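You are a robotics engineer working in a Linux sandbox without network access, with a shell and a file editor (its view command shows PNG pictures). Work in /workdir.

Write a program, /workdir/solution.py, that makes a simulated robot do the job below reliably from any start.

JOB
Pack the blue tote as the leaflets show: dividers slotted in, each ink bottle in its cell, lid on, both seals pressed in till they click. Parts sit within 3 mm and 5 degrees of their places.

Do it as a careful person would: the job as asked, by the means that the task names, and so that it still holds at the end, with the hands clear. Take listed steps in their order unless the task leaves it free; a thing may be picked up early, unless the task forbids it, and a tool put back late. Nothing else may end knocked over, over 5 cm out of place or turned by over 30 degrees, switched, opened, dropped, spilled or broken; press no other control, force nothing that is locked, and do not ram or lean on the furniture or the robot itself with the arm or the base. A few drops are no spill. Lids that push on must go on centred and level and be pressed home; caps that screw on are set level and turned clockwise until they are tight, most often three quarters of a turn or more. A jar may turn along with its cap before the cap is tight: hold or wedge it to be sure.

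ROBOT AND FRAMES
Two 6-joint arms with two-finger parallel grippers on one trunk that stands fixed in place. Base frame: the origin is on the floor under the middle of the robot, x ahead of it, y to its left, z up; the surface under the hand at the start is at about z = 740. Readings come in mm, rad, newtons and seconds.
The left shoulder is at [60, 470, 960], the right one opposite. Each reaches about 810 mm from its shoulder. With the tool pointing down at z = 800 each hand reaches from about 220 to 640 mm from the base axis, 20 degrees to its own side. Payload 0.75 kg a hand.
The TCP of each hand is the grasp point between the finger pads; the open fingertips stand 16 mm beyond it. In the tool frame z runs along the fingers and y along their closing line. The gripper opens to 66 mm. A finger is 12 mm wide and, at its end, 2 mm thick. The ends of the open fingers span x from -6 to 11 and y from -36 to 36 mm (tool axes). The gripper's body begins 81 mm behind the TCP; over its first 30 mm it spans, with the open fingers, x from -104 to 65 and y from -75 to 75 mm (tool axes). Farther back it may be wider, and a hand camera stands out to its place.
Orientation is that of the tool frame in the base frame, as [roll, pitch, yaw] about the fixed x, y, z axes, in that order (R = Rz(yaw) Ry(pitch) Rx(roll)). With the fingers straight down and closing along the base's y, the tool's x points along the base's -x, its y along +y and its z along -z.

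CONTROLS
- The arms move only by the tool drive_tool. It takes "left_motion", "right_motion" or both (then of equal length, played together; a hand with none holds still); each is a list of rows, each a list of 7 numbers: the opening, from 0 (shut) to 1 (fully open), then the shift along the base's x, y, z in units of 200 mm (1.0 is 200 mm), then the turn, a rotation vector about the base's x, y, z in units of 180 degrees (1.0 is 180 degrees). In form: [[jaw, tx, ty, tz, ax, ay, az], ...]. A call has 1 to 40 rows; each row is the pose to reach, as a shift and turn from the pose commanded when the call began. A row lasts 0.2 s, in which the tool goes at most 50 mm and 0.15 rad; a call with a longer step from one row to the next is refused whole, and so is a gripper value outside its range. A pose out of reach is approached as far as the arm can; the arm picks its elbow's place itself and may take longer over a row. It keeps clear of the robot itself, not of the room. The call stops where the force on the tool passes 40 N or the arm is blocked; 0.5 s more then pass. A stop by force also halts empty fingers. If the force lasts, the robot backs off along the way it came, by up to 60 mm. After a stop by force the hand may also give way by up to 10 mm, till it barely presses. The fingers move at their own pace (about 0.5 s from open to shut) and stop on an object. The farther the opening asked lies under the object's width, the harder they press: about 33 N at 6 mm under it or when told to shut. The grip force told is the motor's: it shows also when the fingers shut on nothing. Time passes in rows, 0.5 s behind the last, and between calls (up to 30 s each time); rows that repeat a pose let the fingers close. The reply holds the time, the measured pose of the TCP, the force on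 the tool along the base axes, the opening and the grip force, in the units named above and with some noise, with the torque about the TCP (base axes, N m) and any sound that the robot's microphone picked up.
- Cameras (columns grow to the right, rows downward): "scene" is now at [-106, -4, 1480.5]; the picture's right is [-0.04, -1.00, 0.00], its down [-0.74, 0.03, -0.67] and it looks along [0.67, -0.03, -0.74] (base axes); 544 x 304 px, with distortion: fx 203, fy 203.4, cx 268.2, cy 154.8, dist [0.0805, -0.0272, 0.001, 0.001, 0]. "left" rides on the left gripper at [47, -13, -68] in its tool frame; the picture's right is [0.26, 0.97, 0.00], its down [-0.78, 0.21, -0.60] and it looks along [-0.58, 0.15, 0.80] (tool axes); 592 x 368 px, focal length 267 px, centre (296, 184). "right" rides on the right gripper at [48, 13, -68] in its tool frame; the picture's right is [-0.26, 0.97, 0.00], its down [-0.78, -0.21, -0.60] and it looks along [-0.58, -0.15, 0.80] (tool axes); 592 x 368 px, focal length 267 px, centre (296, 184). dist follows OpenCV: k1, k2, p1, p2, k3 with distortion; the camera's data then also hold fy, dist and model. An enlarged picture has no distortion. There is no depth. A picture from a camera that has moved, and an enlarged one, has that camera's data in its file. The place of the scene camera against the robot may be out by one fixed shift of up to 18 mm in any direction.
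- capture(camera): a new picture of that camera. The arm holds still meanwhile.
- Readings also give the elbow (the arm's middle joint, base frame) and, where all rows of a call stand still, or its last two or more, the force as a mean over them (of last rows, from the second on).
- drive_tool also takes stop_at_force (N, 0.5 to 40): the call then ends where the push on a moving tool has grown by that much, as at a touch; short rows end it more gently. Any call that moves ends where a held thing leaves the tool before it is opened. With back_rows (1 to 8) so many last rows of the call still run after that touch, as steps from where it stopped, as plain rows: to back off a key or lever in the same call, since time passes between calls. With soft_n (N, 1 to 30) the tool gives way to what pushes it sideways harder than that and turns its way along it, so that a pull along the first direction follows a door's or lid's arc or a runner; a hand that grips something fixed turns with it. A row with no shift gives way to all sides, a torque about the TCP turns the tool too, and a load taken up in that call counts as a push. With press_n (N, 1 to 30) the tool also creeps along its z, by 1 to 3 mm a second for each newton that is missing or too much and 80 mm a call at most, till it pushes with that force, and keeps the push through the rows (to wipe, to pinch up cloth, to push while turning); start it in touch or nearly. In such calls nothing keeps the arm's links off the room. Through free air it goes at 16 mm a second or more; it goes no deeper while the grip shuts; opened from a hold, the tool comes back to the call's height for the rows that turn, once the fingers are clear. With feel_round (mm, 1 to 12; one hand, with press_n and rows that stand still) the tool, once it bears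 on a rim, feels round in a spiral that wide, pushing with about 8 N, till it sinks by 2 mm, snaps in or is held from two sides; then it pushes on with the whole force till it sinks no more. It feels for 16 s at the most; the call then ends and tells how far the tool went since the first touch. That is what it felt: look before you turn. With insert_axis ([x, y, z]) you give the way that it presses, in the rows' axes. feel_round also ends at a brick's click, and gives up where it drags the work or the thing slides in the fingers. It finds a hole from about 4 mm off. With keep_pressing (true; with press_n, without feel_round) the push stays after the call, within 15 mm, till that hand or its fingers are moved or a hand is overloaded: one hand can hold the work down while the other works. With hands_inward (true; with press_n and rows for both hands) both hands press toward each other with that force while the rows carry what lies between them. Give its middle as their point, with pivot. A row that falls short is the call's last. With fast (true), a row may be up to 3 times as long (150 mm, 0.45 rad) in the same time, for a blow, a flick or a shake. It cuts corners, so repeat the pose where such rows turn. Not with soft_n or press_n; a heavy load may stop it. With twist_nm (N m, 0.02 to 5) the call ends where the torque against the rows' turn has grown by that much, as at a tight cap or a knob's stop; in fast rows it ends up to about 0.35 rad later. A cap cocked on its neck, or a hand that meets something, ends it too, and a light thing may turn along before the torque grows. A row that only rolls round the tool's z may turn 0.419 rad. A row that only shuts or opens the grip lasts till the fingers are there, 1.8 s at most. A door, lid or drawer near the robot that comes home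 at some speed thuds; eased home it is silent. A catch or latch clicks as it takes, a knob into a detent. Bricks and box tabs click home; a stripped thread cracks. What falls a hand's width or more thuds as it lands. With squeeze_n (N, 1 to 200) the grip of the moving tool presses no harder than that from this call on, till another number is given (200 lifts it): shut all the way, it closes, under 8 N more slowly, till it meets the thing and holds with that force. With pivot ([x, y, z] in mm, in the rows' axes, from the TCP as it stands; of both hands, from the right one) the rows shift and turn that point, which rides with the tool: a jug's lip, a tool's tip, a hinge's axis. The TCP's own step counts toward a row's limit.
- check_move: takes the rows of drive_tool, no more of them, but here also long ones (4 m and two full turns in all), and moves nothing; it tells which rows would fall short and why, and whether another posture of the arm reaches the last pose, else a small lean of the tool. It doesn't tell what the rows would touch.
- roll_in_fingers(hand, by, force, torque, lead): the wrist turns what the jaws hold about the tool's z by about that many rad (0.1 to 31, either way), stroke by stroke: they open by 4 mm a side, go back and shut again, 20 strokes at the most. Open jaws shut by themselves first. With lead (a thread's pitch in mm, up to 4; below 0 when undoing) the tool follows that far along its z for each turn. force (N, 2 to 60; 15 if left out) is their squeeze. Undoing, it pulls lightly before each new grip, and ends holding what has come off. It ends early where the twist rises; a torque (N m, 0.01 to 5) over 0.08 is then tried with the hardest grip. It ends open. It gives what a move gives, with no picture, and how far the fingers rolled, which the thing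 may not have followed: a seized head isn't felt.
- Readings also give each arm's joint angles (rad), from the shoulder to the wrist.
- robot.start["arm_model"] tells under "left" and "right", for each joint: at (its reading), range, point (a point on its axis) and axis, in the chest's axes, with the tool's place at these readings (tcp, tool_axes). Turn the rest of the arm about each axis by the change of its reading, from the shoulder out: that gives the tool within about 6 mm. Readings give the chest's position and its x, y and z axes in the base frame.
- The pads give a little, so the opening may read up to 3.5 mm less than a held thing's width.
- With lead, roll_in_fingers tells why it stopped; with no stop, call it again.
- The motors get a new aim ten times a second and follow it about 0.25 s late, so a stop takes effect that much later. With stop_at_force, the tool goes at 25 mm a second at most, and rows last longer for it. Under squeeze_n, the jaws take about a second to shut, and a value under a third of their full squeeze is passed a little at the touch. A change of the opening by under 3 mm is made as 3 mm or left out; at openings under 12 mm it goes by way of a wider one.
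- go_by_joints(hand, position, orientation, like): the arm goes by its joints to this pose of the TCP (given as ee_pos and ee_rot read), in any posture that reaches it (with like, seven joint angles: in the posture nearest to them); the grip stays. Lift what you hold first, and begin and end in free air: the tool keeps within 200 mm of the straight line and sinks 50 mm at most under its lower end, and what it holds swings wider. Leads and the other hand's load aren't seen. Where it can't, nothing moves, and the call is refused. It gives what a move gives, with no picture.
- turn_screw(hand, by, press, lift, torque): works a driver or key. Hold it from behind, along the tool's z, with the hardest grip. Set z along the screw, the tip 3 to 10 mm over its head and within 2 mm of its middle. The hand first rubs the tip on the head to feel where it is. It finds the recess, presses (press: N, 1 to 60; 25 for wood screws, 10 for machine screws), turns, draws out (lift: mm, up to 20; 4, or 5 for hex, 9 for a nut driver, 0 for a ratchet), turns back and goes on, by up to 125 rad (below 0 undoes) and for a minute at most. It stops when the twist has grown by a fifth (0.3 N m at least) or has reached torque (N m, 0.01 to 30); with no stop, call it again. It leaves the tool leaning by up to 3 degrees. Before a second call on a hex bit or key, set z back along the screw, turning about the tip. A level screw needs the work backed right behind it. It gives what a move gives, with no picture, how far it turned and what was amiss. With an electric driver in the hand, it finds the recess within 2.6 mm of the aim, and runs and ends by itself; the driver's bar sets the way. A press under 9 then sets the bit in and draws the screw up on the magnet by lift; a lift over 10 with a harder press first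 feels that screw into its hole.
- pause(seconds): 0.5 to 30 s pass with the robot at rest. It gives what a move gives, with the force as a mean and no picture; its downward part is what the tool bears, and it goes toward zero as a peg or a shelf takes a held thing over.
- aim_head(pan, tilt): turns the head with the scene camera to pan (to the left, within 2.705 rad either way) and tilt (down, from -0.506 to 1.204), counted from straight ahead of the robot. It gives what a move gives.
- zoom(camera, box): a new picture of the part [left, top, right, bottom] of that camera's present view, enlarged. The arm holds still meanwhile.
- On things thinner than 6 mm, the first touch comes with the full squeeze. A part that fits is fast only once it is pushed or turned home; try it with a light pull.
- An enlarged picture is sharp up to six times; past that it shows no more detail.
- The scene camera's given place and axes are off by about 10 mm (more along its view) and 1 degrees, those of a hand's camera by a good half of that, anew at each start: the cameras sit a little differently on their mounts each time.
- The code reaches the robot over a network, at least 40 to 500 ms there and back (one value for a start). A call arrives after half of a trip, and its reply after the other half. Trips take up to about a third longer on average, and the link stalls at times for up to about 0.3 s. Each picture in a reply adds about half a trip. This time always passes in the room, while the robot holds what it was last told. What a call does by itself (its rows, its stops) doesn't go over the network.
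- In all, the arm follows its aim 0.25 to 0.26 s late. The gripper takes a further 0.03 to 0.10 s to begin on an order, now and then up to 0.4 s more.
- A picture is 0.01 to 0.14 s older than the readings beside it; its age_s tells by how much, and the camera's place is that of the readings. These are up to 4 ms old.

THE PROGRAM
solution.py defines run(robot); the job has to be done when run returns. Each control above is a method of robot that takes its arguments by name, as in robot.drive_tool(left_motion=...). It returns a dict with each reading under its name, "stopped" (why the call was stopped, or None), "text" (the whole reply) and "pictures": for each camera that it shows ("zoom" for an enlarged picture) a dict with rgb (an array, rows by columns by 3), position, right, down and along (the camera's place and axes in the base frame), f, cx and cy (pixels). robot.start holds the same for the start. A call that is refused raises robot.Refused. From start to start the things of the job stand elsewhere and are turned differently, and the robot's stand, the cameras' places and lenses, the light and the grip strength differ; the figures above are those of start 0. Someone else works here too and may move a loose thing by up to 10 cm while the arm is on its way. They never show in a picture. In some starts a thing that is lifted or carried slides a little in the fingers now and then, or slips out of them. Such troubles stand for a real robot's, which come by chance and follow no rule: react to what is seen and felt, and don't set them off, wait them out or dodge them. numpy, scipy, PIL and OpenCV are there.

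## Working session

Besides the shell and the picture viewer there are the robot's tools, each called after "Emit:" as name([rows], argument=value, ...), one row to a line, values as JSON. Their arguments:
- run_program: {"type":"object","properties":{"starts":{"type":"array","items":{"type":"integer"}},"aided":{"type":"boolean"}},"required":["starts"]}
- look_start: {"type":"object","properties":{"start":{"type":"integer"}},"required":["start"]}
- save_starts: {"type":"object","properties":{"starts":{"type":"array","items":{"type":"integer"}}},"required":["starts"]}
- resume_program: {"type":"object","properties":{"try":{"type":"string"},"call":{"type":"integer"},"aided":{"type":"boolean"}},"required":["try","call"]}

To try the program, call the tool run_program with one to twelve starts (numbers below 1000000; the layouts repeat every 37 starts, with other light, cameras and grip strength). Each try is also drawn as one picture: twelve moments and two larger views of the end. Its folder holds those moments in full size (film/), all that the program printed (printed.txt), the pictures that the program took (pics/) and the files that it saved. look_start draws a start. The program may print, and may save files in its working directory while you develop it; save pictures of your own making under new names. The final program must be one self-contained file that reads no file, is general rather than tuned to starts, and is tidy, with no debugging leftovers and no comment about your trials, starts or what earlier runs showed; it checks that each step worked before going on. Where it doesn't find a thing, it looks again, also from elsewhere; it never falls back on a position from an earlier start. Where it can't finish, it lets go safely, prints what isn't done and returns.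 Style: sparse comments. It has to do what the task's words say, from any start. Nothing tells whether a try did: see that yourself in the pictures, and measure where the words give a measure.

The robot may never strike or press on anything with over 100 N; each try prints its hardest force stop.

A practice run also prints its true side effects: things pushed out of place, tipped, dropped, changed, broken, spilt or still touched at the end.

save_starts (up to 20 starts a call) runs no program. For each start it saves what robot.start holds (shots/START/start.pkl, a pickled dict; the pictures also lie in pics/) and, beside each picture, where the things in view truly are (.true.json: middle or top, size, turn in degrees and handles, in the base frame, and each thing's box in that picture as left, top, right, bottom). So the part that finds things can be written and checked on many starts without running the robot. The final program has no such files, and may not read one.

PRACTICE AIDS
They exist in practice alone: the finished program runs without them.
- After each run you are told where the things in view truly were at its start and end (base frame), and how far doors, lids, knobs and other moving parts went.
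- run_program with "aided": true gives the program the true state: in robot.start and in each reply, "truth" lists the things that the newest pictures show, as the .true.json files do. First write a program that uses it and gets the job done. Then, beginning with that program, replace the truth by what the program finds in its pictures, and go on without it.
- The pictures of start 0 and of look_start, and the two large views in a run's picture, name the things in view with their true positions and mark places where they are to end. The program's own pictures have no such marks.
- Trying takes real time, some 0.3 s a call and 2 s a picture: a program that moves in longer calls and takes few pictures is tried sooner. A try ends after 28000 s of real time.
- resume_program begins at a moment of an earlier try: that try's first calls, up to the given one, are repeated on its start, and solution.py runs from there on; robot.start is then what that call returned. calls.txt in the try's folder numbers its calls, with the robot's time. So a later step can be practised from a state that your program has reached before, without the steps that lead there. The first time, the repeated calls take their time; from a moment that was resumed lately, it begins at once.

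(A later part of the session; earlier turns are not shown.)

```bash
cd /workdir; cat src/f_room.py
```

```text
# ---------------------------------------------------------------- the table and what is on it

SLOTS = [(LONG, flat(0, 36, 0, 8))] + [(SHORT, flat(x, y, 0, 8)) for x, y in ((-78, 0), (78, 0), (-78, -36), (78, -36))]
# For each kind of thing: how many there are, and the heights, half size and roundness of the patch that it shows.
KINDS = {TOTE: (1, [50], (135, 100), False), RACK: (1, [25], (150, 60), False), LID: (1, [12], (162, 70), False),
         HOLDER: (1, [18], (48, 19), False), **{BOTTLE[c]: (2, [42, 52, 64], (22, 22), True) for c in ("green", "yellow", "red")},
         BOTTLE["black"]: (2, [12, 30, 46, 62], (22, 22), True), SEAL: (2, [10], (11, 11), True)}
FOREARM = Shape("link", None, [block((0, 300), (-35, 35), (-35, 35))])


class Room:
    """Knows the arms, the cameras and the things, and looks at them."""

    def __init__(self, robot):
        self.robot, self.rig = robot, Rig(robot.start)
        self.arms = {hand: Arm(robot, hand) for hand in HANDS}
        self.things, self.casts, self.held, self.trims, self.last, self.table = [], {}, {}, {}, None, None
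        self.tote, self.rng = Thing(TOTE, flat(520, 0, 0)), np.random.default_rng(1)
        self.frames = {hand: robot.start["pictures"][hand] for hand in HANDS}

    def rest_joints(self, hand):
        """At rest a hand keeps out of the way, and its camera watches the tote from the side."""
        x, y = np.clip(self.tote.pose[:2, 3], (470, -240), (600, 240))
        across = max(260, 370 + SIDE[hand] * y)
        R = rx(SIDE[hand] * np.arctan2(across, 340)) @ DOWN
        return inverse(hand, self.lookout(hand, (x, y, TABLE + RIM), R, 1.05 * np.hypot(across, 340), 0.4))

    def bodies(self, camera):
        for hand, (thing, grip) in self.held.items():
            thing.pose = self.arms[hand].tool() @ inv(grip)
        found = [(t, t.shape, t.pose) for t in self.things] + [("trunk", TRUNK, np.eye(4))]
        for hand, arm in self.arms.items():
            elbow, wrist, T = links(hand, arm.q + arm.offset)
            found.append((hand, gripper(round(arm.width), hand == camera), T))
            if hand != camera:
                along = unit(wrist - elbow)
                across = unit(np.cross(Z, along))
                found.append((hand, FOREARM, pose(elbow, np.c_[along, across, np.cross(along, across)])))
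        return found

    def snap(self, camera, points=None):
        """A picture; with points, an enlarged one that holds them."""
        whole = self.frames[camera]
        size = np.array(whole["rgb"].shape[1::-1])
        if points is None:
            picture = self.robot.capture(camera=camera)["pictures"][camera]
        else:
            C = apply(inv(self.rig.camera(camera, self.arms[camera].q if camera in HANDS else None)), points)
            uv = C[:, :2] / np.maximum(C[:, 2:], 20)
            if whole.get("dist") is not None:
                r2 = (uv ** 2).sum(1, keepdims=True)
                uv = uv * (1 + whole["dist"][0] * r2 + whole["dist"][1] * r2 ** 2)
            uv = uv * whole["f"] + [whole["cx"], whole["cy"]]
            half = size * np.clip(0.55 * (np.ptp(uv, axis=0) / size).max(), 1 / 12, 0.499)
            middle = np.clip((uv.min(0) + uv.max(0)) / 2, half, size - half)
            box = [float(v) for v in np.r_[middle - half, middle + half]]
            picture = self.robot.zoom(camera=camera, box=box)["pictures"]["zoom"]
        view = View(picture, camera, self.arms[camera].q if camera in HANDS else None)
        view.pose, view.bodies = self.rig.camera(camera, view.q), self.bodies(camera)
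        view.vague = [thing for thing, grip in self.held.values()]
        if camera in self.trims:
            view.pose, view.trimmed = self.trims[camera] @ view.pose, True
        self.balance(view)
        return view

    def balance(self, view):
        """The camera's colour cast and the picture's brightness, told by the bare table."""
        casts = self.casts.setdefault(view.camera, [])
        P = MAP[40:240:5, 130:630:5].reshape(-1, 3)
        P = P[view.inside(view.project(P))]
        P = P[~view.covered(P, grow=8)]
        if len(P) > 40:
            rgb = lookup(cv2.blur(view.rgb, (3, 3)), view.project(P)[None])[0]
            hue, middle = chroma(rgb), TABLE_HUE + (np.median(casts, 0) if casts else 0)
            for width in (0.25, 0.15, 0.1, 0.08):
                bare = np.linalg.norm(hue - middle, axis=1) < width
                middle = np.median(hue[bare], 0) if bare.any() else middle
            if bare.mean() > 0.3:
                view.level = np.median(rgb[bare, 0])
                if bare.sum() > 150:
                    casts.append(middle - TABLE_HUE)
        if casts:
            view.cast = np.median(casts, 0).astype(np.float32)

    def overview(self):
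        return [self.snap("scene", [(x, y + 330 * s, TABLE + 30) for x in (260, 700) for y in (-330, 300)]) for s in (1, -1)]

    def plan_view(self, views, colour, heights):
        """How much each map cell, taken at these heights, shows the colour where no known body accounts for it."""
        total, count = np.zeros((2,) + MAP.shape[:2], np.float32)
        for view in views:
            shown = np.maximum(view.member(colour), view.member("grey") if colour == "black" else 0)
            for owner, shape, T in [b for b in view.bodies if isinstance(b[0], str)] + [(t, t.shape, t.pose) for t in self.things]:
                if shape.colour == colour or colour in ("grey", "black"):
                    for solid in shape.solids:
                        view.blot(shown, apply(T, solid.corners))
            for height in heights:
                uv = view.project(MAP + height * Z)
                total += lookup(shown, uv) * view.inside(uv)
                count += view.inside(uv)
        return total / np.maximum(count, 1)

    def measure_table(self, views):
        """The part of the table that lies before the leaflets."""
        bare = cv2.morphologyEx((self.plan_view(views, "table", [0]) > 0.3).astype(np.uint8), cv2.MORPH_OPEN, np.ones((7, 7)))
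        parts = cv2.connectedComponents(bare)[1]
        central = np.bincount(parts[MAP_X < 680][:, np.abs(MAP_Y) < 430].ravel())
        bare = np.isin(parts, 1 + np.flatnonzero(central[1:] > 1500))
        area = cv2.fillConvexPoly(np.zeros(bare.shape, np.uint8), cv2.convexHull(np.argwhere(bare)[:, ::-1].astype(np.int32)), 1)
        far = max(660, np.percentile((bare * MAP_X[:, None]).max(0)[np.abs(MAP_Y) < 300], 70))
        area[MAP_X > far] = 0
        self.table = Table(2 * cv2.distanceTransform(np.pad(area, 1), cv2.DIST_L2, 3)[1:-1, 1:-1], far)

    def spots(self, views, colour, heights, half, round_=False, most=5):
        """Likely places (x, y, yaw) of a patch of this colour and half size."""
        shown = self.plan_view(views, colour, heights)
        n = int(norm(half) / 2) + 22
        grid = 2.0 * np.stack(np.mgrid[-n:n + 1, -n:n + 1], -1)
        yaws, scores = [0.0] if round_ else np.arange(30) * np.pi / 30, []
        for yaw in yaws:
            local = np.abs(grid @ rz(yaw)[:2, :2])
            out = np.linalg.norm(local, axis=2) - half[0] if round_ else (local - half).max(2)
            core, halo = out < 0, (out > 14) & (out < 32)
            scores.append(cv2.filter2D(shown, -1, (core / core.sum() - 0.6 * halo / halo.sum()).astype(np.float32)))
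        scores = np.array(scores)
        best, found = scores.max(0), []
        best[self.table.inland < 0.6 * min(half) if self.table else MAP_X > 700] = 0
        while len(found) < most and best.max() > 0.15:
            i, j = np.unravel_index(best.argmax(), best.shape)
            found.append((MAP_X[i], MAP_Y[j], yaws[scores[:, i, j].argmax()]))
            best[np.linalg.norm(MAP - MAP[i, j], axis=2) < max(22, 1.6 * min(half))] = 0
        return found

    def begin(self):
        for hand, arm in self.arms.items():
            arm.home(self.rest_joints(hand))
        self.robot.aim_head(pan=0.0, tilt=0.85)
        self.frames["scene"] = self.robot.capture(camera="scene")["pictures"]["scene"]
        self.rig.head = camera_of(self.frames["scene"])
        self.moor()
        for hand in HANDS:
            for attempt in range(4):
                before = copy.deepcopy(self.rig)
                if self.calibrate(hand):
                    break
                self.rig = before
                self.moor()
            else:
                raise Trouble(f"the {hand} arm could not be calibrated")
        for hand, arm in self.arms.items():
            arm.offset = self.rig.offset(hand)
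        self.measure_table(self.overview())

    def moor(self):
        """Finds the tote, by which the arms are calibrated."""
        self.things = []
        for attempt in range(3):
            for x, y, yaw in self.spots(self.overview(), "blue", *KINDS[TOTE][1:], most=2):
                self.rig.moor(flat(x, y, wrap(yaw - np.pi / 2, np.pi) + np.pi / 2))
                if self.rig.learn(self.snap("scene", apply(self.rig.anchor, TOTE.corners * 1.3)), self.tote):
                    self.tote.pose, self.things = self.rig.tote(), [self.tote]
                    return
        raise Trouble("the tote is not to be seen")

    def lookout(self, hand, target, R, distance, up=0.33):
        """The tool pose that has the target in the open part of the hand camera's picture."""
        return pose(target - R @ apply(self.rig.lens(hand), distance * unit([0, -up, 1])), R)

    def calibrate(self, hand):
        """Views the tote from several poses; tells whether that worked and the tote has stayed where it was."""
        arm, rig = self.arms[hand], self.rig
        target, home = apply(rig.tote(), RIM * Z), bearing_of(hand, rig.tote()[:3, 3])
        T = np.array([self.lookout(hand, target, leaning(home + b, t, r), d)
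                      for b, t, r, d in self.rng.uniform((-1, 0, -1.7, 270), (1, 1.1, 1.7, 430), (500, 4))])
        T = T[(strain(hand, T) < 2.2) & (T[:, 2, 3] > TABLE + 200) & (T[:, 1, 3] * SIDE[hand] < 120)][:60]
        choices = [(q, rig.slopes(hand, q, False)[1]) for q in inverses(hand, T)[0]]
        noise, views, spare = spread(0.5, 0.5, 0.6, 0.15, 0.12, 0.08), [], max(0, len(choices) - 11)
        while len(choices) > spare and len(views) < 7:
            worth = [np.linalg.slogdet(J @ rig.doubt @ J.T + noise)[1] - 0.5 * np.abs(q - arm.q).max() for q, J in choices]
            arm.jaw = OPEN if len(views) < 4 else 44
            arm.swing(choices.pop(int(np.argmax(worth)))[0], pace=40)
            view = self.snap(hand)
            if rig.learn(view, self.tote):
                views.append((view, round(arm.width)))
        fingers = 0
        for view, width in views:
            view.pose = rig.camera(hand, view.q)
            fingers += rig.learn(view, Thing(gripper(width), None))
        arm.jaw = OPEN
        arm.swing(self.rest_joints(hand), pace=40)
        self.tote.pose = rig.tote()
        fit = Fit(TOTE, self.tote.pose, resting(self.tote, 4, 2), [self.close_up(self.tote)], self.tote)
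        return len(views) >= 5 and fingers >= 2 and fit.sure() and norm(gap(self.tote.pose, fit.pose)[:3]) < 2.5

    def bulk(self, arm):
        """Points on the gripper and its load, and the things that they have to clear."""
        points, load = np.vstack(hand_skin(round(max(arm.jaw, arm.width))))[::3], None
        if arm.hand in self.held:
            load, grip = self.held[arm.hand]
            points = np.vstack([points, apply(inv(grip), load.shape.skin)])
        return points, [t for t in self.things if t is not load] + self.table.fixtures

    def above(self, arm, T, margin=8):
        """The lowest tool pose over T that is clear of everything."""
        points, things = self.bulk(arm)
        return shifted(T, max(0, Relief(things, T).rise(T[None], points, margin).max()) * Z)

    def travel(self, arm, goal, pace=35.0):
        """Takes the tool to the goal, high enough to clear everything on the way."""
        if arm.adrift:
            arm.home(arm.q)
        hand, start = arm.hand, arm.tool()
        self.trims.pop(hand, None)
        points, things = self.bulk(arm)
        relief = Relief(things, [flat(x, y, 0) for x in (0, 900) for y in (-900, 900)])
        lows = [apply(T, points)[:, 2].min() for T in (start, goal)]
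        far = norm((start - goal)[:2, 3]) > 150
        for level in np.arange(TABLE + RIM + 8 if far else min(lows + [1000]), 1100, 12):
            a, b = (arm.joints(within_reach(hand, shifted(T, (level - low) * Z)) if level > low else T) for T, low in zip((start, goal), lows))
            T = np.array([forward(hand, q + arm.offset) for q in np.linspace(a, b, int(np.abs(b - a).max() / 0.04) + 2)])
            if relief.rise(T, points, 16).max() <= 0:
                break
        stops = [q for q, low in zip((a, b), lows) if level > low + 1]
        must(arm.swing(*stops, arm.joints(goal), pace=pace), "the arm was stopped")

    def rest(self, hand):
        arm = self.arms[hand]
        if np.abs(arm.q - self.rest_joints(hand)).max() > 0.05:
            self.travel(arm, forward(hand, self.rest_joints(hand) + arm.offset), 45)
        if hand not in self.held and arm.jaw < OPEN:
            arm.grip(OPEN, 3)

    def vantage(self, hand, points, choices, but=None):
        """Of (tool pose, cost) choices, the best one from which the hand's camera sees the points."""
        T, cost = np.reshape([c[0] for c in choices], (-1, 4, 4)), np.array([c[1] for c in choices])
        cost = cost + strain(hand, T)
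        T, cost = T[cost < np.inf], cost[cost < np.inf]
        if not len(T):
            return None
        cost += np.where(Relief(self.things + self.table.fixtures, T).rise(T, np.vstack(hand_skin(OPEN))[::3], 16)[0] < 0, 0, np.inf)
        for other, arm in self.arms.items():
            if other != hand:
                body = np.linspace(arm.tool()[:3, 3], links(other, arm.q)[1], 4)
                apart = [np.linalg.norm(T[:, None, :3, 3] - back * T[:, None, :3, 2] - body, axis=2).min(1) for back in (0, 100, 200)]
                cost[np.min(apart, 0) < 210] = np.inf
        view, best, bound = View(self.frames[hand], hand), None, np.inf
        still = [b for b in self.bodies(hand) if b[0] != hand]
        for i in np.argsort(cost)[:40]:
            if cost[i] >= bound:
                break
            view.pose, view.bodies = T[i] @ self.rig.lens(hand), still + [(hand, gripper(round(self.arms[hand].jaw), True), T[i])]
            seen = (view.inside(view.project(points), 8) & ~view.covered(points, but)).mean()
            if cost[i] + 8 * (1 - seen) < bound and seen > 0.3:
                best, bound = T[i], cost[i] + 8 * (1 - seen)
        return best

    def find(self, shape):
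        return [t for t in self.things if t.shape is shape]

    def top(self):
        """The tote, or its lid once that is on."""
        return next((t for t in self.find(LID) if t.place is not None), self.tote)

    def shove(self, thing, T):
        step = T @ inv(thing.pose)
        for t in {thing} | {t for t in self.things if thing.group and t.group is thing.group}:
            t.pose = step @ t.pose

    def refit(self, thing, views, doubt):
        """Fits the thing near its pose, and moves it there if it is really seen."""
        fit = Fit(thing.shape, thing.pose, doubt, views, thing)
        if not fit.sure() or not self.coverage(thing, fit.pose, views) > 0.22:
            return None
        if thing in self.things:
            self.shove(thing, fit.pose)
        thing.pose = fit.pose
        return fit

    @staticmethod
    def coverage(thing, T, views, least=1):
        """How much of the thing's visible surface, at the pose T, has its colour."""
        P, shown = apply(T, thing.shape.core), []
        for view in views:
            seen = view.inside(view.project(P)) & ~view.covered(P, thing)
            if seen.any():
                shown += list(lookup(view.member(thing.shape.colour), view.project(P[seen])[None])[0])
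        return np.mean(shown) if len(shown) >= least else np.nan

    def close_up(self, thing, camera="scene", margin=12):
        corners = thing.shape.corners
        return self.snap(camera, apply(thing.pose, corners + margin * np.sign(corners - thing.shape.middle)))

    def stirred(self, thing, views):
        """Whether the picture has changed where the thing stands."""
        P, changes = apply(thing.pose, thing.shape.skin), []
        for old, new in zip(self.last, views):
            seen = new.inside(new.project(P)) & ~new.covered(P, thing) & ~old.covered(P, thing)
            if seen.any():
                a, b = (lookup(cv2.blur(v.rgb, (3, 3)), new.project(P[seen])[None])[0] / v.level for v in (old, new))
                changes += list(np.abs(a - b).max(1) > 0.1 + 0.15 * np.minimum(a, b).max(1))
        return len(changes) > 0.25 * len(P) and np.mean(changes) > 0.15

    def lacking(self):
        counts = {**{shape: kind[0] for shape, kind in KINDS.items()}, LONG: 1, SHORT: 3}
        return [shape for shape, n in counts.items() if sum(t.shape is shape for t in self.things) < n]

    def examine(self, shape, guesses, mm, deg, camera):
        """Looks closely at a likely place; gives the guesses that fit, with their scores."""
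        view, found = self.close_up(Thing(shape, guesses[0]), camera, 25), []
        for T in guesses:
            thing = Thing(shape, T)
            fit = self.refit(thing, [view], resting(thing, mm, deg)) and self.refit(thing, [view], resting(thing, 2, 3))
            if fit:
                found.append((fit.share + self.coverage(thing, thing.pose, [view]), thing))
        return found

    def adopt(self, found):
        for score, thing in sorted(found, key=lambda f: -f[0]):
            core = apply(thing.pose, thing.shape.core)
            taken = max((np.mean(s.distance(apply(inv(t.pose), core)) < 0) for t in self.things for s in t.shape.solids), default=0)
            if score > 0.85 and taken < 0.1 and thing.shape in self.lacking():
                if thing.shape is TOTE:
                    self.things.append(self.tote)
                    turned = wrap(yaw_of(thing.pose) - yaw_of(self.tote.pose))
                    self.shove(self.tote, thing.pose @ TOTE.turns[int(abs(turned) > np.pi / 2)])
                else:
                    self.things.append(thing)

    def seek(self, views):
        """Looks in these views for whatever is not known."""
        camera = views[0].camera
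        for shape in self.lacking():
            for view in views:
                view.bodies = self.bodies(camera)
            found = []
            if shape in KINDS:
                for x, y, yaw in self.spots(views, shape.colour, *KINDS[shape][1:]):
                    if shape is SEAL:
                        found += self.examine(shape, [flat(x, y, a) @ LYING[SEAL] for a in np.arange(8) * np.pi / 4], 5, 16, camera)
                    else:
                        found += self.examine(shape, [flat(x, y, wrap(yaw + np.pi / 2, np.pi) - np.pi / 2)], 11, 4, camera)
                    self.adopt([f for f in found if f[0] > 1.5])
                    if shape not in self.lacking():
                        break
            for rack in self.find(RACK):
                for kind, at in SLOTS:
                    if kind is shape and all(norm((t.pose - rack.pose @ at)[:3, 3]) > 15 for t in self.find(shape)):
                        for score, thing in self.examine(shape, [rack.pose @ at], 2, 1, camera):
                            thing.group = RACK
                            found.append((score, thing))
            self.adopt(found)

    def survey(self):
        """Brings the places of all things up to date."""
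        for hand in HANDS:
            self.rest(hand)
        self.trims = {}
        views = self.overview()
        held = [thing for thing, grip in self.held.values()]
        for thing in [t for t in self.things if self.last and t not in held and (not t.group or t is self.top() or t.shape is RACK)]:
            if thing is self.top() or thing.failures or self.stirred(thing, views):
                if not self.refit(thing, [self.close_up(thing)], resting(thing, 5, 3)):
                    self.things = [t for t in self.things if t is not thing and not (thing.shape is RACK and t.group is RACK)]
        self.last = views
        self.seek(views)

    def search(self):
        """Looks with the hands' cameras for whatever is not known, most of all where the scene camera cannot see."""
        P = MAP[::10, ::10][self.table.inland[::10, ::10] > 0] + 10 * Z
        for t in self.things:
            P = P[np.min([s.distance(apply(inv(t.pose), P)) for s in t.shape.solids], 0) > 8]
        hidden = self.last[0].covered(P)
        for P in (P[hidden], P, P[hidden], P):
            for hand, arm in self.arms.items():
                mine = P[P[:, 1] * SIDE[hand] < 0]
                if self.lacking() and len(mine) and hand not in self.held:
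                    home = bearing_of(hand, mine.mean(0))
                    choices = [(self.lookout(hand, mine.mean(0), leaning(home + b, t, r), d), 0) for b, t, r, d in self.rng.uniform(
                        (-1, 0, -1.7, 300), (1, 0.8, 1.7, 450), (150, 4))]
                    T = self.vantage(hand, mine, [c for c in choices if c[0][2, 3] > TABLE + 170])
                    if T is not None:
                        self.travel(arm, T)
                        self.seek([self.snap(hand)])
                        self.rest(hand)
```

```bash
cd /workdir; cat src/e_plan.py
```

```text
# ---------------------------------------------------------------- planning

MAP_X, MAP_Y = np.arange(200, 800, 2.0), np.arange(-760, 760, 2.0)
MAP = np.stack(np.meshgrid(MAP_X, MAP_Y, [TABLE], indexing="ij"), -1)[:, :, 0]
CELLS = {(x, y): colour for y, row in ((-32.5, ("green", "yellow", "black", "red")), (32.5, ("red", "black", "yellow", "green")))
         for x, colour in zip((96.5, 32, -32, -96.5), row)}
STEPS = [[(LONG, flat(0, 0, 0, FLOOR))],
         [(SHORT, flat(x, 0, np.pi / 2, FLOOR)) for x in (0, PITCH, -PITCH)],
         [(BOTTLE[colour], flat(x, y, 0, FLOOR)) for colour in BOTTLE for (x, y) in CELLS if CELLS[x, y] == colour],
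         [(LID, flat(0, 0, 0, RIM - 6))],
         [(SEAL, flat(x, 0, 0, RIM - 12)) for x in (HOLE, -HOLE)]]
PLACES = [(step, shape, at) for step, places in enumerate(STEPS) for shape, at in places]
STAGE = (0, 0, 1, 2, 2)
BERTHS = np.array([flat(x, y, yaw * DEG) for yaw in (90, 82, 98) for x in range(450, 610, 10) for y in range(-240, 190, 20)])
LYING = {SEAL: pose((16, 0, 9), ry(-np.pi / 2)), **{b: pose((30, 0, 26), ry(-np.pi / 2)) for b in BOTTLES}}
REGRASP, DRAG, MISSING = 4.0, 5.0, 14.0
# What it costs to set a thing down and take it anew, with the same hand and with the other.
DETOURS = {LONG: (np.inf, np.inf), SHORT: (np.inf, np.inf), LID: (REGRASP + 3, np.inf), SEAL: (REGRASP + 1, REGRASP + 2)}


class Thing:
    """Things of one group move together; place numbers the place in the tote that a packed one has."""

    def __init__(self, shape, where, group=None):
        self.shape, self.pose, self.name, self.place, self.failures = shape, where, shape.name, None, 0
        self.group = shape if shape in (TOTE, RACK) else group


class Relief:
    """The height of everything round some places on a 1 mm grid, grown by several margins."""

    def __init__(self, things, poses):
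        places = np.reshape(poses, (-1, 4, 4))[:, :2, 3]
        self.origin = np.maximum(places.min(0) - 220, (130, -850)).round()
        self.size = np.maximum(np.minimum(places.max(0) + 220, (850, 850)) - self.origin, 1).astype(int)
        height = np.full(self.size, 10 * TABLE, np.int16)
        for P in sorted((apply(t.pose, s.corners) for t in things for s in t.shape.solids), key=lambda P: P[:, 2].max()):
            corners = np.round((P[:, :2] - self.origin)[:, ::-1] * 8).astype(np.int32)
            cv2.fillConvexPoly(height, cv2.convexHull(corners), int(10 * P[:, 2].max()), shift=3)
        self.grown = {}
        for margin in range(1, 17):
            height = cv2.dilate(height, cv2.getStructuringElement(cv2.MORPH_CROSS if margin % 2 else cv2.MORPH_RECT, (3, 3)))
            if margin in (1, 2, 4, 8, 16):
                self.grown[margin] = height.ravel()

    def rise(self, T, points, *margins):
        """How far points that ride on each pose must be raised to keep each margin."""
        T = (pose(np.r_[0.5 - self.origin, 0]) @ T)[:, :3].astype(np.float32)
        P = (T.reshape(-1, 4) @ np.c_[points, np.ones(len(points))].T.astype(np.float32)).reshape(len(T), 3, len(points))
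        i, j = (np.clip(P[:, k].astype(np.int32), 0, self.size[k] - 1) for k in (0, 1))
        cells, level = i * int(self.size[1]) + j, (10 * P[:, 2]).astype(np.int16)
        return np.array([(self.grown[m].take(cells) - level).max(1) / 10 + m for m in margins])

    def crowding(self, T, opening):
        """How tight each tool pose is: 0 is roomy, infinite touches."""
        cost = np.zeros(len(T))
        for points, margins, weights in zip(hand_skin(round(opening)), ((1, 2, 4), (4, 8, 16)), ((0.8, 0.3), (1.2, 0.3))):
            for rows in np.array_split(np.flatnonzero(cost < np.inf), len(T) // 100 + 1):
                tight = self.rise(T[rows], points, *margins) > 0
                cost[rows] += np.where(tight[0], np.inf, weights @ tight[1:])
        return cost


@functools.lru_cache(None)
def hand_skin(opening):
    """Points on the fingers' ends and on the rest of the gripper."""
    solids = gripper(opening).solids
    ends = np.vstack([s.skin(4) for s in solids[-4::2]])
    rest = np.vstack([s.skin(11) for s in solids])
    return ends[ends[:, 2] > -32], rest[(rest[:, 2] < -40) & ((rest[:, 2] > -140) | (rest[:, 2] < -190))]


class Grip:
    """Where the tool stands in a thing's frame when the pads, at depth, close on the point."""

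    def __init__(self, point, depth, width, tilt, roll=0.0, askew=0.0, bearing=0.0, cost=0.0, final=True):
        R = rx(askew * DEG) @ leaning(bearing, tilt * DEG, roll)
        self.pose, self.width, self.cost, self.final = pose(point - R @ [3, 0, depth], R), width, cost, final


@functools.lru_cache(None)
def grips(shape):
    rolls, tilts = (0, np.pi), range(-45, 46, 9)
    if shape is SEAL:
        found = [Grip((0, 0, 25), 10.5, 18, t, r, cost=(t - 45) ** 2 / 900) for t in (35, 40, 45, 52, 60, 75, 90) for r in rolls]
        found += [Grip((0, 0, 25), 10.5, 18, t, r, cost=1, final=False) for t in (105, 120, 135, 145) for r in rolls]
        found += [Grip((0, 0, 16), 10, 32, 90, r, cost=2, final=False) for r in (np.pi / 2, -np.pi / 2)]
        found += [Grip((0, 0, 24), 10.5, 21, t, np.pi, a, cost=5, final=False) for t in (35, 50, 130, 145) for a in (-28, 28)]
    elif shape is LID:
        found = [Grip((x, 0, 25), 8, 14.6, t, cost=(t / 40) ** 2 + abs(x) / 12) for x in (0, -15, 15) for t in tilts]
    elif shape is TOTE:
        found = [Grip((x, y, 80), 5, 8, t, cost=(t / 50) ** 2 + abs(x) / 50) for x in (0, -32, 32, -64, 64, -96, 96)
                 for y in (67, -67) for t in tilts]
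        found += [Grip((x, 0, 82), 6, 34, t, bearing=np.pi / 2, cost=(t / 50) ** 2) for x in (145, -145) for t in tilts]
    elif shape in DIVIDERS:
        found = [Grip((s * x, 0, 45), 3, 4, t, cost=(t / 40) ** 2 + (x / 70) ** 2) for s in (1, -1) for t in tilts
                 for x in ((16, 42, 88) if shape is LONG else (18, 26, 38))]
    else:
        found = [Grip((0, 0, 65.5), 8, 30, t, r, cost=(t / 45) ** 2) for t in (0, 9, 17, 24, 31, 40, 48, 55, 62, 70) for r in rolls]
    return [g for g in found
            if min(s.distance(apply(g.pose, hand_skin(round(g.width + 8))[1])).min() for s in shape.solids) > 3]


class Access:
    """What it costs each hand to hold a shape by each grip, at poses that differ only in place and yaw."""

    def __init__(self, shape, poses, lift=0.0, final=False):
        self.grips, self.poses = grips(shape), np.array(poses)
        ways = [(g, S @ grip.pose) for g, grip in enumerate(self.grips) if grip.final or not final for S in shape.turns]
        ways = [(g, G) for g, G in ways if abs(self.poses[0, 2] @ G[:, 1]) < 0.13 and self.poses[0, 2] @ G[:, 2] < 0.01]
        self.grip, self.ways = np.array([g for g, G in ways], int), np.reshape([G for g, G in ways], (-1, 4, 4))
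        T = (self.poses[:, None] @ self.ways).reshape(-1, 4, 4)
        cost = [np.maximum(strain(hand, T), 0.7 * strain(hand, shifted(T, lift * Z))) for hand in HANDS]
        self.cost = np.reshape(cost, (2, len(poses), len(ways))) + [self.grips[g].cost / 2 for g in self.grip]

    def crowd(self, relief, rows=(0,), most=6.0):
        widths = np.array([self.grips[g].width for g in self.grip])
        for width in set(widths):
            p, w = np.nonzero((self.cost[:, rows].min(0) < most) & (widths == width))
            p = np.array(rows)[p]
            self.cost[:, p, w] += relief.crowding(self.poses[p] @ self.ways[w], width + 8)
        self.cost[self.cost >= most] = np.inf
        return self

    def table(self):
        """The least cost by pose, hand and grip."""
        return np.stack([self.cost[:, :, self.grip == g].min(2, initial=np.inf).T for g in range(len(self.grips))], -1)

    def way(self, p, h, g):
        return self.ways[np.argmin(np.where(self.grip == g, self.cost[h, p], np.inf))]

    def only(self, h, g):
        """The access that is left once a hand has taken hold."""
        held, w = copy.copy(self), np.argmin(np.where(self.grip == g, self.cost[h, 0], np.inf))
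        held.cost = np.full_like(self.cost, np.inf)
        held.cost[h, 0, w] = 0
        return held


class Move:
    """One hand takes a thing by the tool pose take and leaves it at goal by the tool pose leave, both in its frame."""

    def __init__(self, thing, source, target, p=0, place=None):
        total = source.table()[0] + target.table()[p]
        h, g = np.unravel_index(total.argmin(), total.shape)
        self.thing, self.place, self.cost, self.hand, self.width = thing, place, total[h, g], HANDS[h], source.grips[g].width
        if self.cost < np.inf:
            self.take, self.leave, self.goal = source.way(0, h, g), target.way(p, h, g), target.poses[p]
            self.origin, self.hold = source.poses[0], source.only(h, g)


class Table:
    """How far each map cell lies from the edges of the free top, and what stands fixed round it."""

    def __init__(self, inland, far):
        self.inland = inland
        leaflets = Solid([(x, y, z) for x, z in ((far, 700), (far + 40, 1000), (far + 200, 700)) for y in (-800, 800)])
        self.fixtures = [Thing(TRUNK, np.eye(4)), Thing(Shape("leaflets", None, [leaflets]), pose((25, 0, 0)))]

    def margin(self, P):
        i, j = (np.clip((P[..., k] - axis[0]) // 2, 0, len(axis) - 1).astype(int) for k, axis in enumerate((MAP_X, MAP_Y)))
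        return self.inland[i, j]


def lift_of(shape):
    return 35.0 if shape in (LID, SEAL, TOTE) else 95.0


@functools.lru_cache(None)
def snugness(k):
    """For place k: tool poses in the tote's frame, their grips, and how tight they are in the packed tote."""
    step, shape, at = PLACES[k]
    T = flat(450, 0, np.pi / 2)
    inside = [Thing(s, T @ a) for i, (n, s, a) in enumerate(PLACES) if n <= step and i != k]
    access = Access(shape, [T @ at], final=True)
    return Relief([Thing(TOTE, T)] + inside, T @ at).crowding(T @ at @ access.ways, access.grips[0].width + 8)


def placing(k, totes):
    """The cost of filling place k, by the tote's pose, hand and grip."""
    step, shape, at = PLACES[k]
    target = Access(shape, totes @ at, lift_of(shape), True)
    target.cost += snugness(k)
    return target.table()


@functools.lru_cache(None)
def placing_at_berths(k):
    return placing(k, BERTHS)


def clearance(thing, totes):
    P = np.vstack([apply(inv(T) @ thing.pose, thing.shape.skin[::2]) for T in totes])
    return np.maximum(np.abs(P[:, 0]) - 134, np.abs(P[:, 1]) - 70).min()


class Planner:
    """Chooses the next move for the things as they stand; begun is a move whose thing is still in the hand."""

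    def __init__(self, things, table, begun=None):
        self.things, self.table, self.begun = [t for t in things if not begun or t is not begun.thing], table, begun
        self.tote = next(t for t in things if t.shape is TOTE)
        self.loose = [t for t in things if t.place is None and t.shape not in (TOTE, RACK, HOLDER)]
        self.todo = [k for k in range(len(PLACES)) if all(t.place != k for t in things)]
        self.now = [k for k in self.todo if PLACES[k][0] == PLACES[self.todo[0]][0]]
        self.top = next((t for t in things if t.shape is LID and t.place is not None), self.tote)
        self.strays = [t for t in self.loose if t in self.things and self.top is self.tote and self.blocks(t, len(PLACES) - 3)]
        self.sources = {begun.thing: begun.hold} if begun else {}
        self.rng = np.random.default_rng(sum(t.failures for t in things))

    def relief(self, poses, without, totes=()):
        return Relief([t for t in self.things + self.table.fixtures if t not in without] + [Thing(LID, T @ flat(0, 0, 0, RIM - 6)) for T in totes], poses)

    def reach(self, thing, where=None):
        """Access for the free hands; after failures, other grips get their turn."""
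        access = Access(thing.shape, [thing.pose if where is None else where], 35)
        access.cost += min(1.5, max(0, thing.failures - 1)) * self.rng.random(access.cost.shape)
        if self.begun:
            access.cost[HANDS.index(self.begun.hand)] = np.inf
        return access

    def source(self, thing):
        if thing not in self.sources:
            self.sources[thing] = self.reach(thing).crowd(self.relief(thing.pose, [thing]), most=10)
        return self.sources[thing]

    def rests(self, thing, keep_off=()):
        """Free poses on the table, and on the lid once that is on."""
        shape = thing.shape
        step, yaws = (20, 1) if shape in BOTTLES else (35, 8)
        base = LYING[shape] if shape is SEAL else np.eye(4)
        poses = np.array([flat(x, y, yaw) @ base for x in np.arange(250, 660, step) for y in np.arange(-600, 600, step)
                          for yaw in np.arange(yaws) * 2 * np.pi / yaws / (2 if shape is LID else 1)])
        poses = poses[self.table.margin(poses[:, :3, 3]) > min(shape.radius, 60) + 35]
        if self.top is not self.tote:
            poses = np.array(list(poses) + [self.tote.pose @ flat(s * x, 0, yaw, RIM + 4) @ base for s in (1, -1) for x in (82, 95, 108)
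                                            for yaw in np.arange(16) * np.pi / 8])
        relief = self.relief(poses, [thing], keep_off)
        points = shape.skin[::3]
        points = apply(inv(base), apply(base, points) * [1, 1, 0] + 17 * Z)
        return poses[relief.rise(poses, points, 16)[0] < 0]

    def stopover(self, thing, onward, keep_off=(), bound=np.inf):
        """The move to the free pose from which the onward cost, by hand and grip, is least."""
        poses, source = self.rests(thing, keep_off), self.source(thing)
        if not len(poses) or source.table().min() == np.inf:
            return None
        rest = Access(thing.shape, poses, 35)
        later = self.relief(poses, [thing], keep_off[-1:])
        trip = np.linalg.norm(poses[:, :2, 3] - thing.pose[:2, 3], axis=1) / 600
        total = lambda t: (t + source.table()).min((1, 2)) + (t + onward).min((1, 2)) + trip + REGRASP
        hope, best = total(rest.table()), None
        for rows in np.array_split(np.argsort(hope), len(poses) // 16 + 1)[:25]:
            if hope[rows[0]] >= bound - 0.5:
                break
            cost = total(rest.crowd(later, rows).table())[rows]
            if cost.min() < bound:
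                bound, best = cost.min(), Move(thing, source, rest, rows[cost.argmin()])
                best.cost = bound
        return best

    def blocks(self, thing, k):
        """Whether the thing is in or over place k."""
        P = apply(inv(self.tote.pose @ PLACES[k][2]) @ thing.pose, thing.shape.core)[:, :2]
        return (np.abs(P) < PLACES[k][1].corners.max(0)[:2] + 3).all(1).mean() > 0.15

    def pack(self):
        """The cheapest move of the present step: straight into the tote, or to a stopover."""
        relief = self.relief(self.tote.pose @ np.array([PLACES[k][2] for k in self.now]), [])
        targets = {k: Access(PLACES[k][1], [self.tote.pose @ PLACES[k][2]], lift_of(PLACES[k][1]), True).crowd(relief) for k in self.now}
        pairs = [(t, k, targets[k]) for k in self.now for t in ([self.begun.thing] if self.begun else self.strays or self.loose)
                 if t.shape is PLACES[k][1] and not any(self.blocks(s, k) for s in self.strays if s is not t)]
        pairs = [(t, k, target) for t, k, target in pairs if not self.begun and self.blocks(t, k)] or pairs
        best = min((Move(t, self.source(t), target, place=k) for t, k, target in pairs), key=lambda m: m.cost, default=None)
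        best = best if best and best.cost < np.inf else None
        for t, k, target in sorted(pairs, key=lambda p: self.source(p[0]).table().min() + p[2].table().min()):
            bound = best.cost - 1 if best else np.inf
            if self.source(t).table().min() + target.table().min() + REGRASP < bound and t.shape not in DIVIDERS:
                best = self.stopover(t, target.table(), bound=bound) or best
        return best

    def berths(self, forced):
        """Poses for the tote, the present one first, with what the rest of the job would cost at each."""
        poses = np.concatenate([[self.tote.pose], BERTHS])
        stages, doable = np.zeros((3, len(poses))), np.zeros(len(poses), bool)
        for (step, shape), places in itertools.groupby(self.todo, lambda k: PLACES[k][:2]):
            places = list(places)
            reach = [(self.begun.hold if self.begun and t is self.begun.thing else Access(shape, [t.pose], 35)).table()[0]
                     for t in self.loose if t.shape is shape]
            known = len(reach)
            reach += [np.full((2, 1), REGRASP)] * (len(places) - known)
            regrasp, handover = DETOURS.get(shape, (REGRASP + 1, REGRASP + 2))
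            costs = []
            for k in places:
                table = np.concatenate([placing(k, poses[:1]), placing_at_berths(k)])
                costs.append([np.min([(table + r).min((1, 2)), (table.min(2) + r.min(1)).min(1) + regrasp,
                                      table.min((1, 2)) + handover + forced * MISSING], 0) for r in reach])
            costs = np.minimum(costs, MISSING * (3 if step > 2 else 1))
            doable |= (costs[:, :known] < MISSING).any((0, 1)) & (places[0] in self.now)
            stages[STAGE[step]] += np.min([costs[range(len(places)), order].sum(0)
                                           for order in itertools.permutations(range(len(reach)), len(places))], 0)
        doable &= poses[:, 0, 3] < max(self.tote.pose[0, 3], 560) + 10
        cost = np.zeros(len(poses))
        for stage in range(2, STAGE[PLACES[self.now[0]][0]], -1):
            cost = np.minimum(cost + stages[stage], (cost + stages[stage]).min() + DRAG + (0, 2, 24)[stage])
        return poses, np.where(doable, cost + stages[STAGE[PLACES[self.now[0]][0]]], np.inf)

    def shift(self, forced=False):
        """The move that brings the tote to a better pose or clears the room round it, if there is one."""
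        poses, cost = self.berths(forced)
        start, bound, best = self.tote.pose, np.inf, None
        others = [t for t in self.things if t is not self.tote and t.place is None]
        picks = {t: Access(t.shape, [t.pose], 35) for t in others if t in self.loose and t.shape not in DIVIDERS}
        picks = {t: (t.pose @ a.ways)[np.argsort(a.cost.min(0)[0])[:min(40, (a.cost.min(0) < 10).sum())]] for t, a in picks.items()}
        empty, bare, closed = (Relief([self.tote, Thing(LID, start @ flat(0, 0, 0, RIM - 6))][:n], start) for n in range(3))
        tight = lambda relief, t, T: relief.crowding(start @ inv(T) @ picks[t], grips(t.shape)[0].width + 8).min(initial=9)
        shut = lambda T: [t for t in picks if tight(closed if t.shape is SEAL else bare, t, T) > tight(empty, t, T) + 1.3]
        way = np.linalg.norm(poses[:, :2, 3] - start[:2, 3], axis=1)
        cost[1:] += DRAG + sum(0.4 if t.shape in DIVIDERS else 2 for t in self.things if t.place is not None) + way[1:] / 200
        cost[way < 30 * forced] = np.inf
        for i in np.argsort(cost):
            if cost[i] >= bound:
                break
            path = line(start, poses[i], 15)
            blockers = [t for t in others if norm(t.pose[:2, 3] - poses[i, :2, 3]) < 200 + t.shape.radius + way[i]
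                        and clearance(t, path) < min(12 if t.group else 8, clearance(t, [start]) - 1)]
            total = cost[i] + REGRASP * len(blockers)
            if total >= bound or any(t not in picks or self.source(t).table().min() == np.inf for t in blockers):
                continue
            for t in shut(poses[i]):
                if t not in blockers:
                    free = self.source(t).table().min() < np.inf
                    blockers += [t] * bool(free)
                    total += REGRASP if free else MISSING
            move = self.haul(path, blockers) if i else None
            total += move.cost / 2 if i else 0
            if total < bound:
                bound, best = total, (move, blockers, path)
        move, blockers, path = best or (None, [], None)
        for t in blockers:
            onward = np.min([placing(k, path[-1][None])[0] for k in range(len(PLACES)) if PLACES[k][1] is t.shape], 0)
            aside = self.stopover(t, np.minimum(onward, REGRASP + 1), path)
            if aside:
                return aside
        return None if blockers else move

    def haul(self, path, cleared):
        """The move that drags the tote along the path, by its wall or by the lid's handle."""
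        relief = self.relief(path + [self.tote.pose], [t for t in self.things if t.group is TOTE or t in cleared])
        ends = [self.reach(self.top, T @ inv(self.tote.pose) @ self.top.pose).crowd(relief) for T in (self.tote.pose, path[-1])]
        lever = (self.top.pose @ ends[0].ways)[:, :3, 3] - self.tote.pose[:3, 3]
        step, swing = (path[-1] - self.tote.pose)[:3, 3], 85 * wrap(yaw_of(path[-1]) - yaw_of(self.tote.pose))
        twist = np.abs(np.cross(lever, step)[:, 2] - 85 * swing) + 0.15 * np.maximum(0, -lever @ step)
        weight = 1 + 0.3 * sum(t.place is not None and t.shape in BOTTLES for t in self.things)
        ends[0].cost = ends[1].cost = (ends[0].cost + ends[1].cost + (weight * twist / np.hypot(norm(step), swing) / 70) ** 2) / 2
        return Move(self.top, *ends)

    def next(self, just_dragged):
        if self.begun and self.begun.thing.shape not in DIVIDERS:
            return self.pack() or self.stopover(self.begun.thing, 0)
        if self.strays and not self.begun:
            return self.pack() or self.stopover(self.strays[0], 0)
        eager = not (just_dragged or self.begun) and self.top is self.tote
        return eager and self.shift() or self.pack() or self.shift(True)
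```

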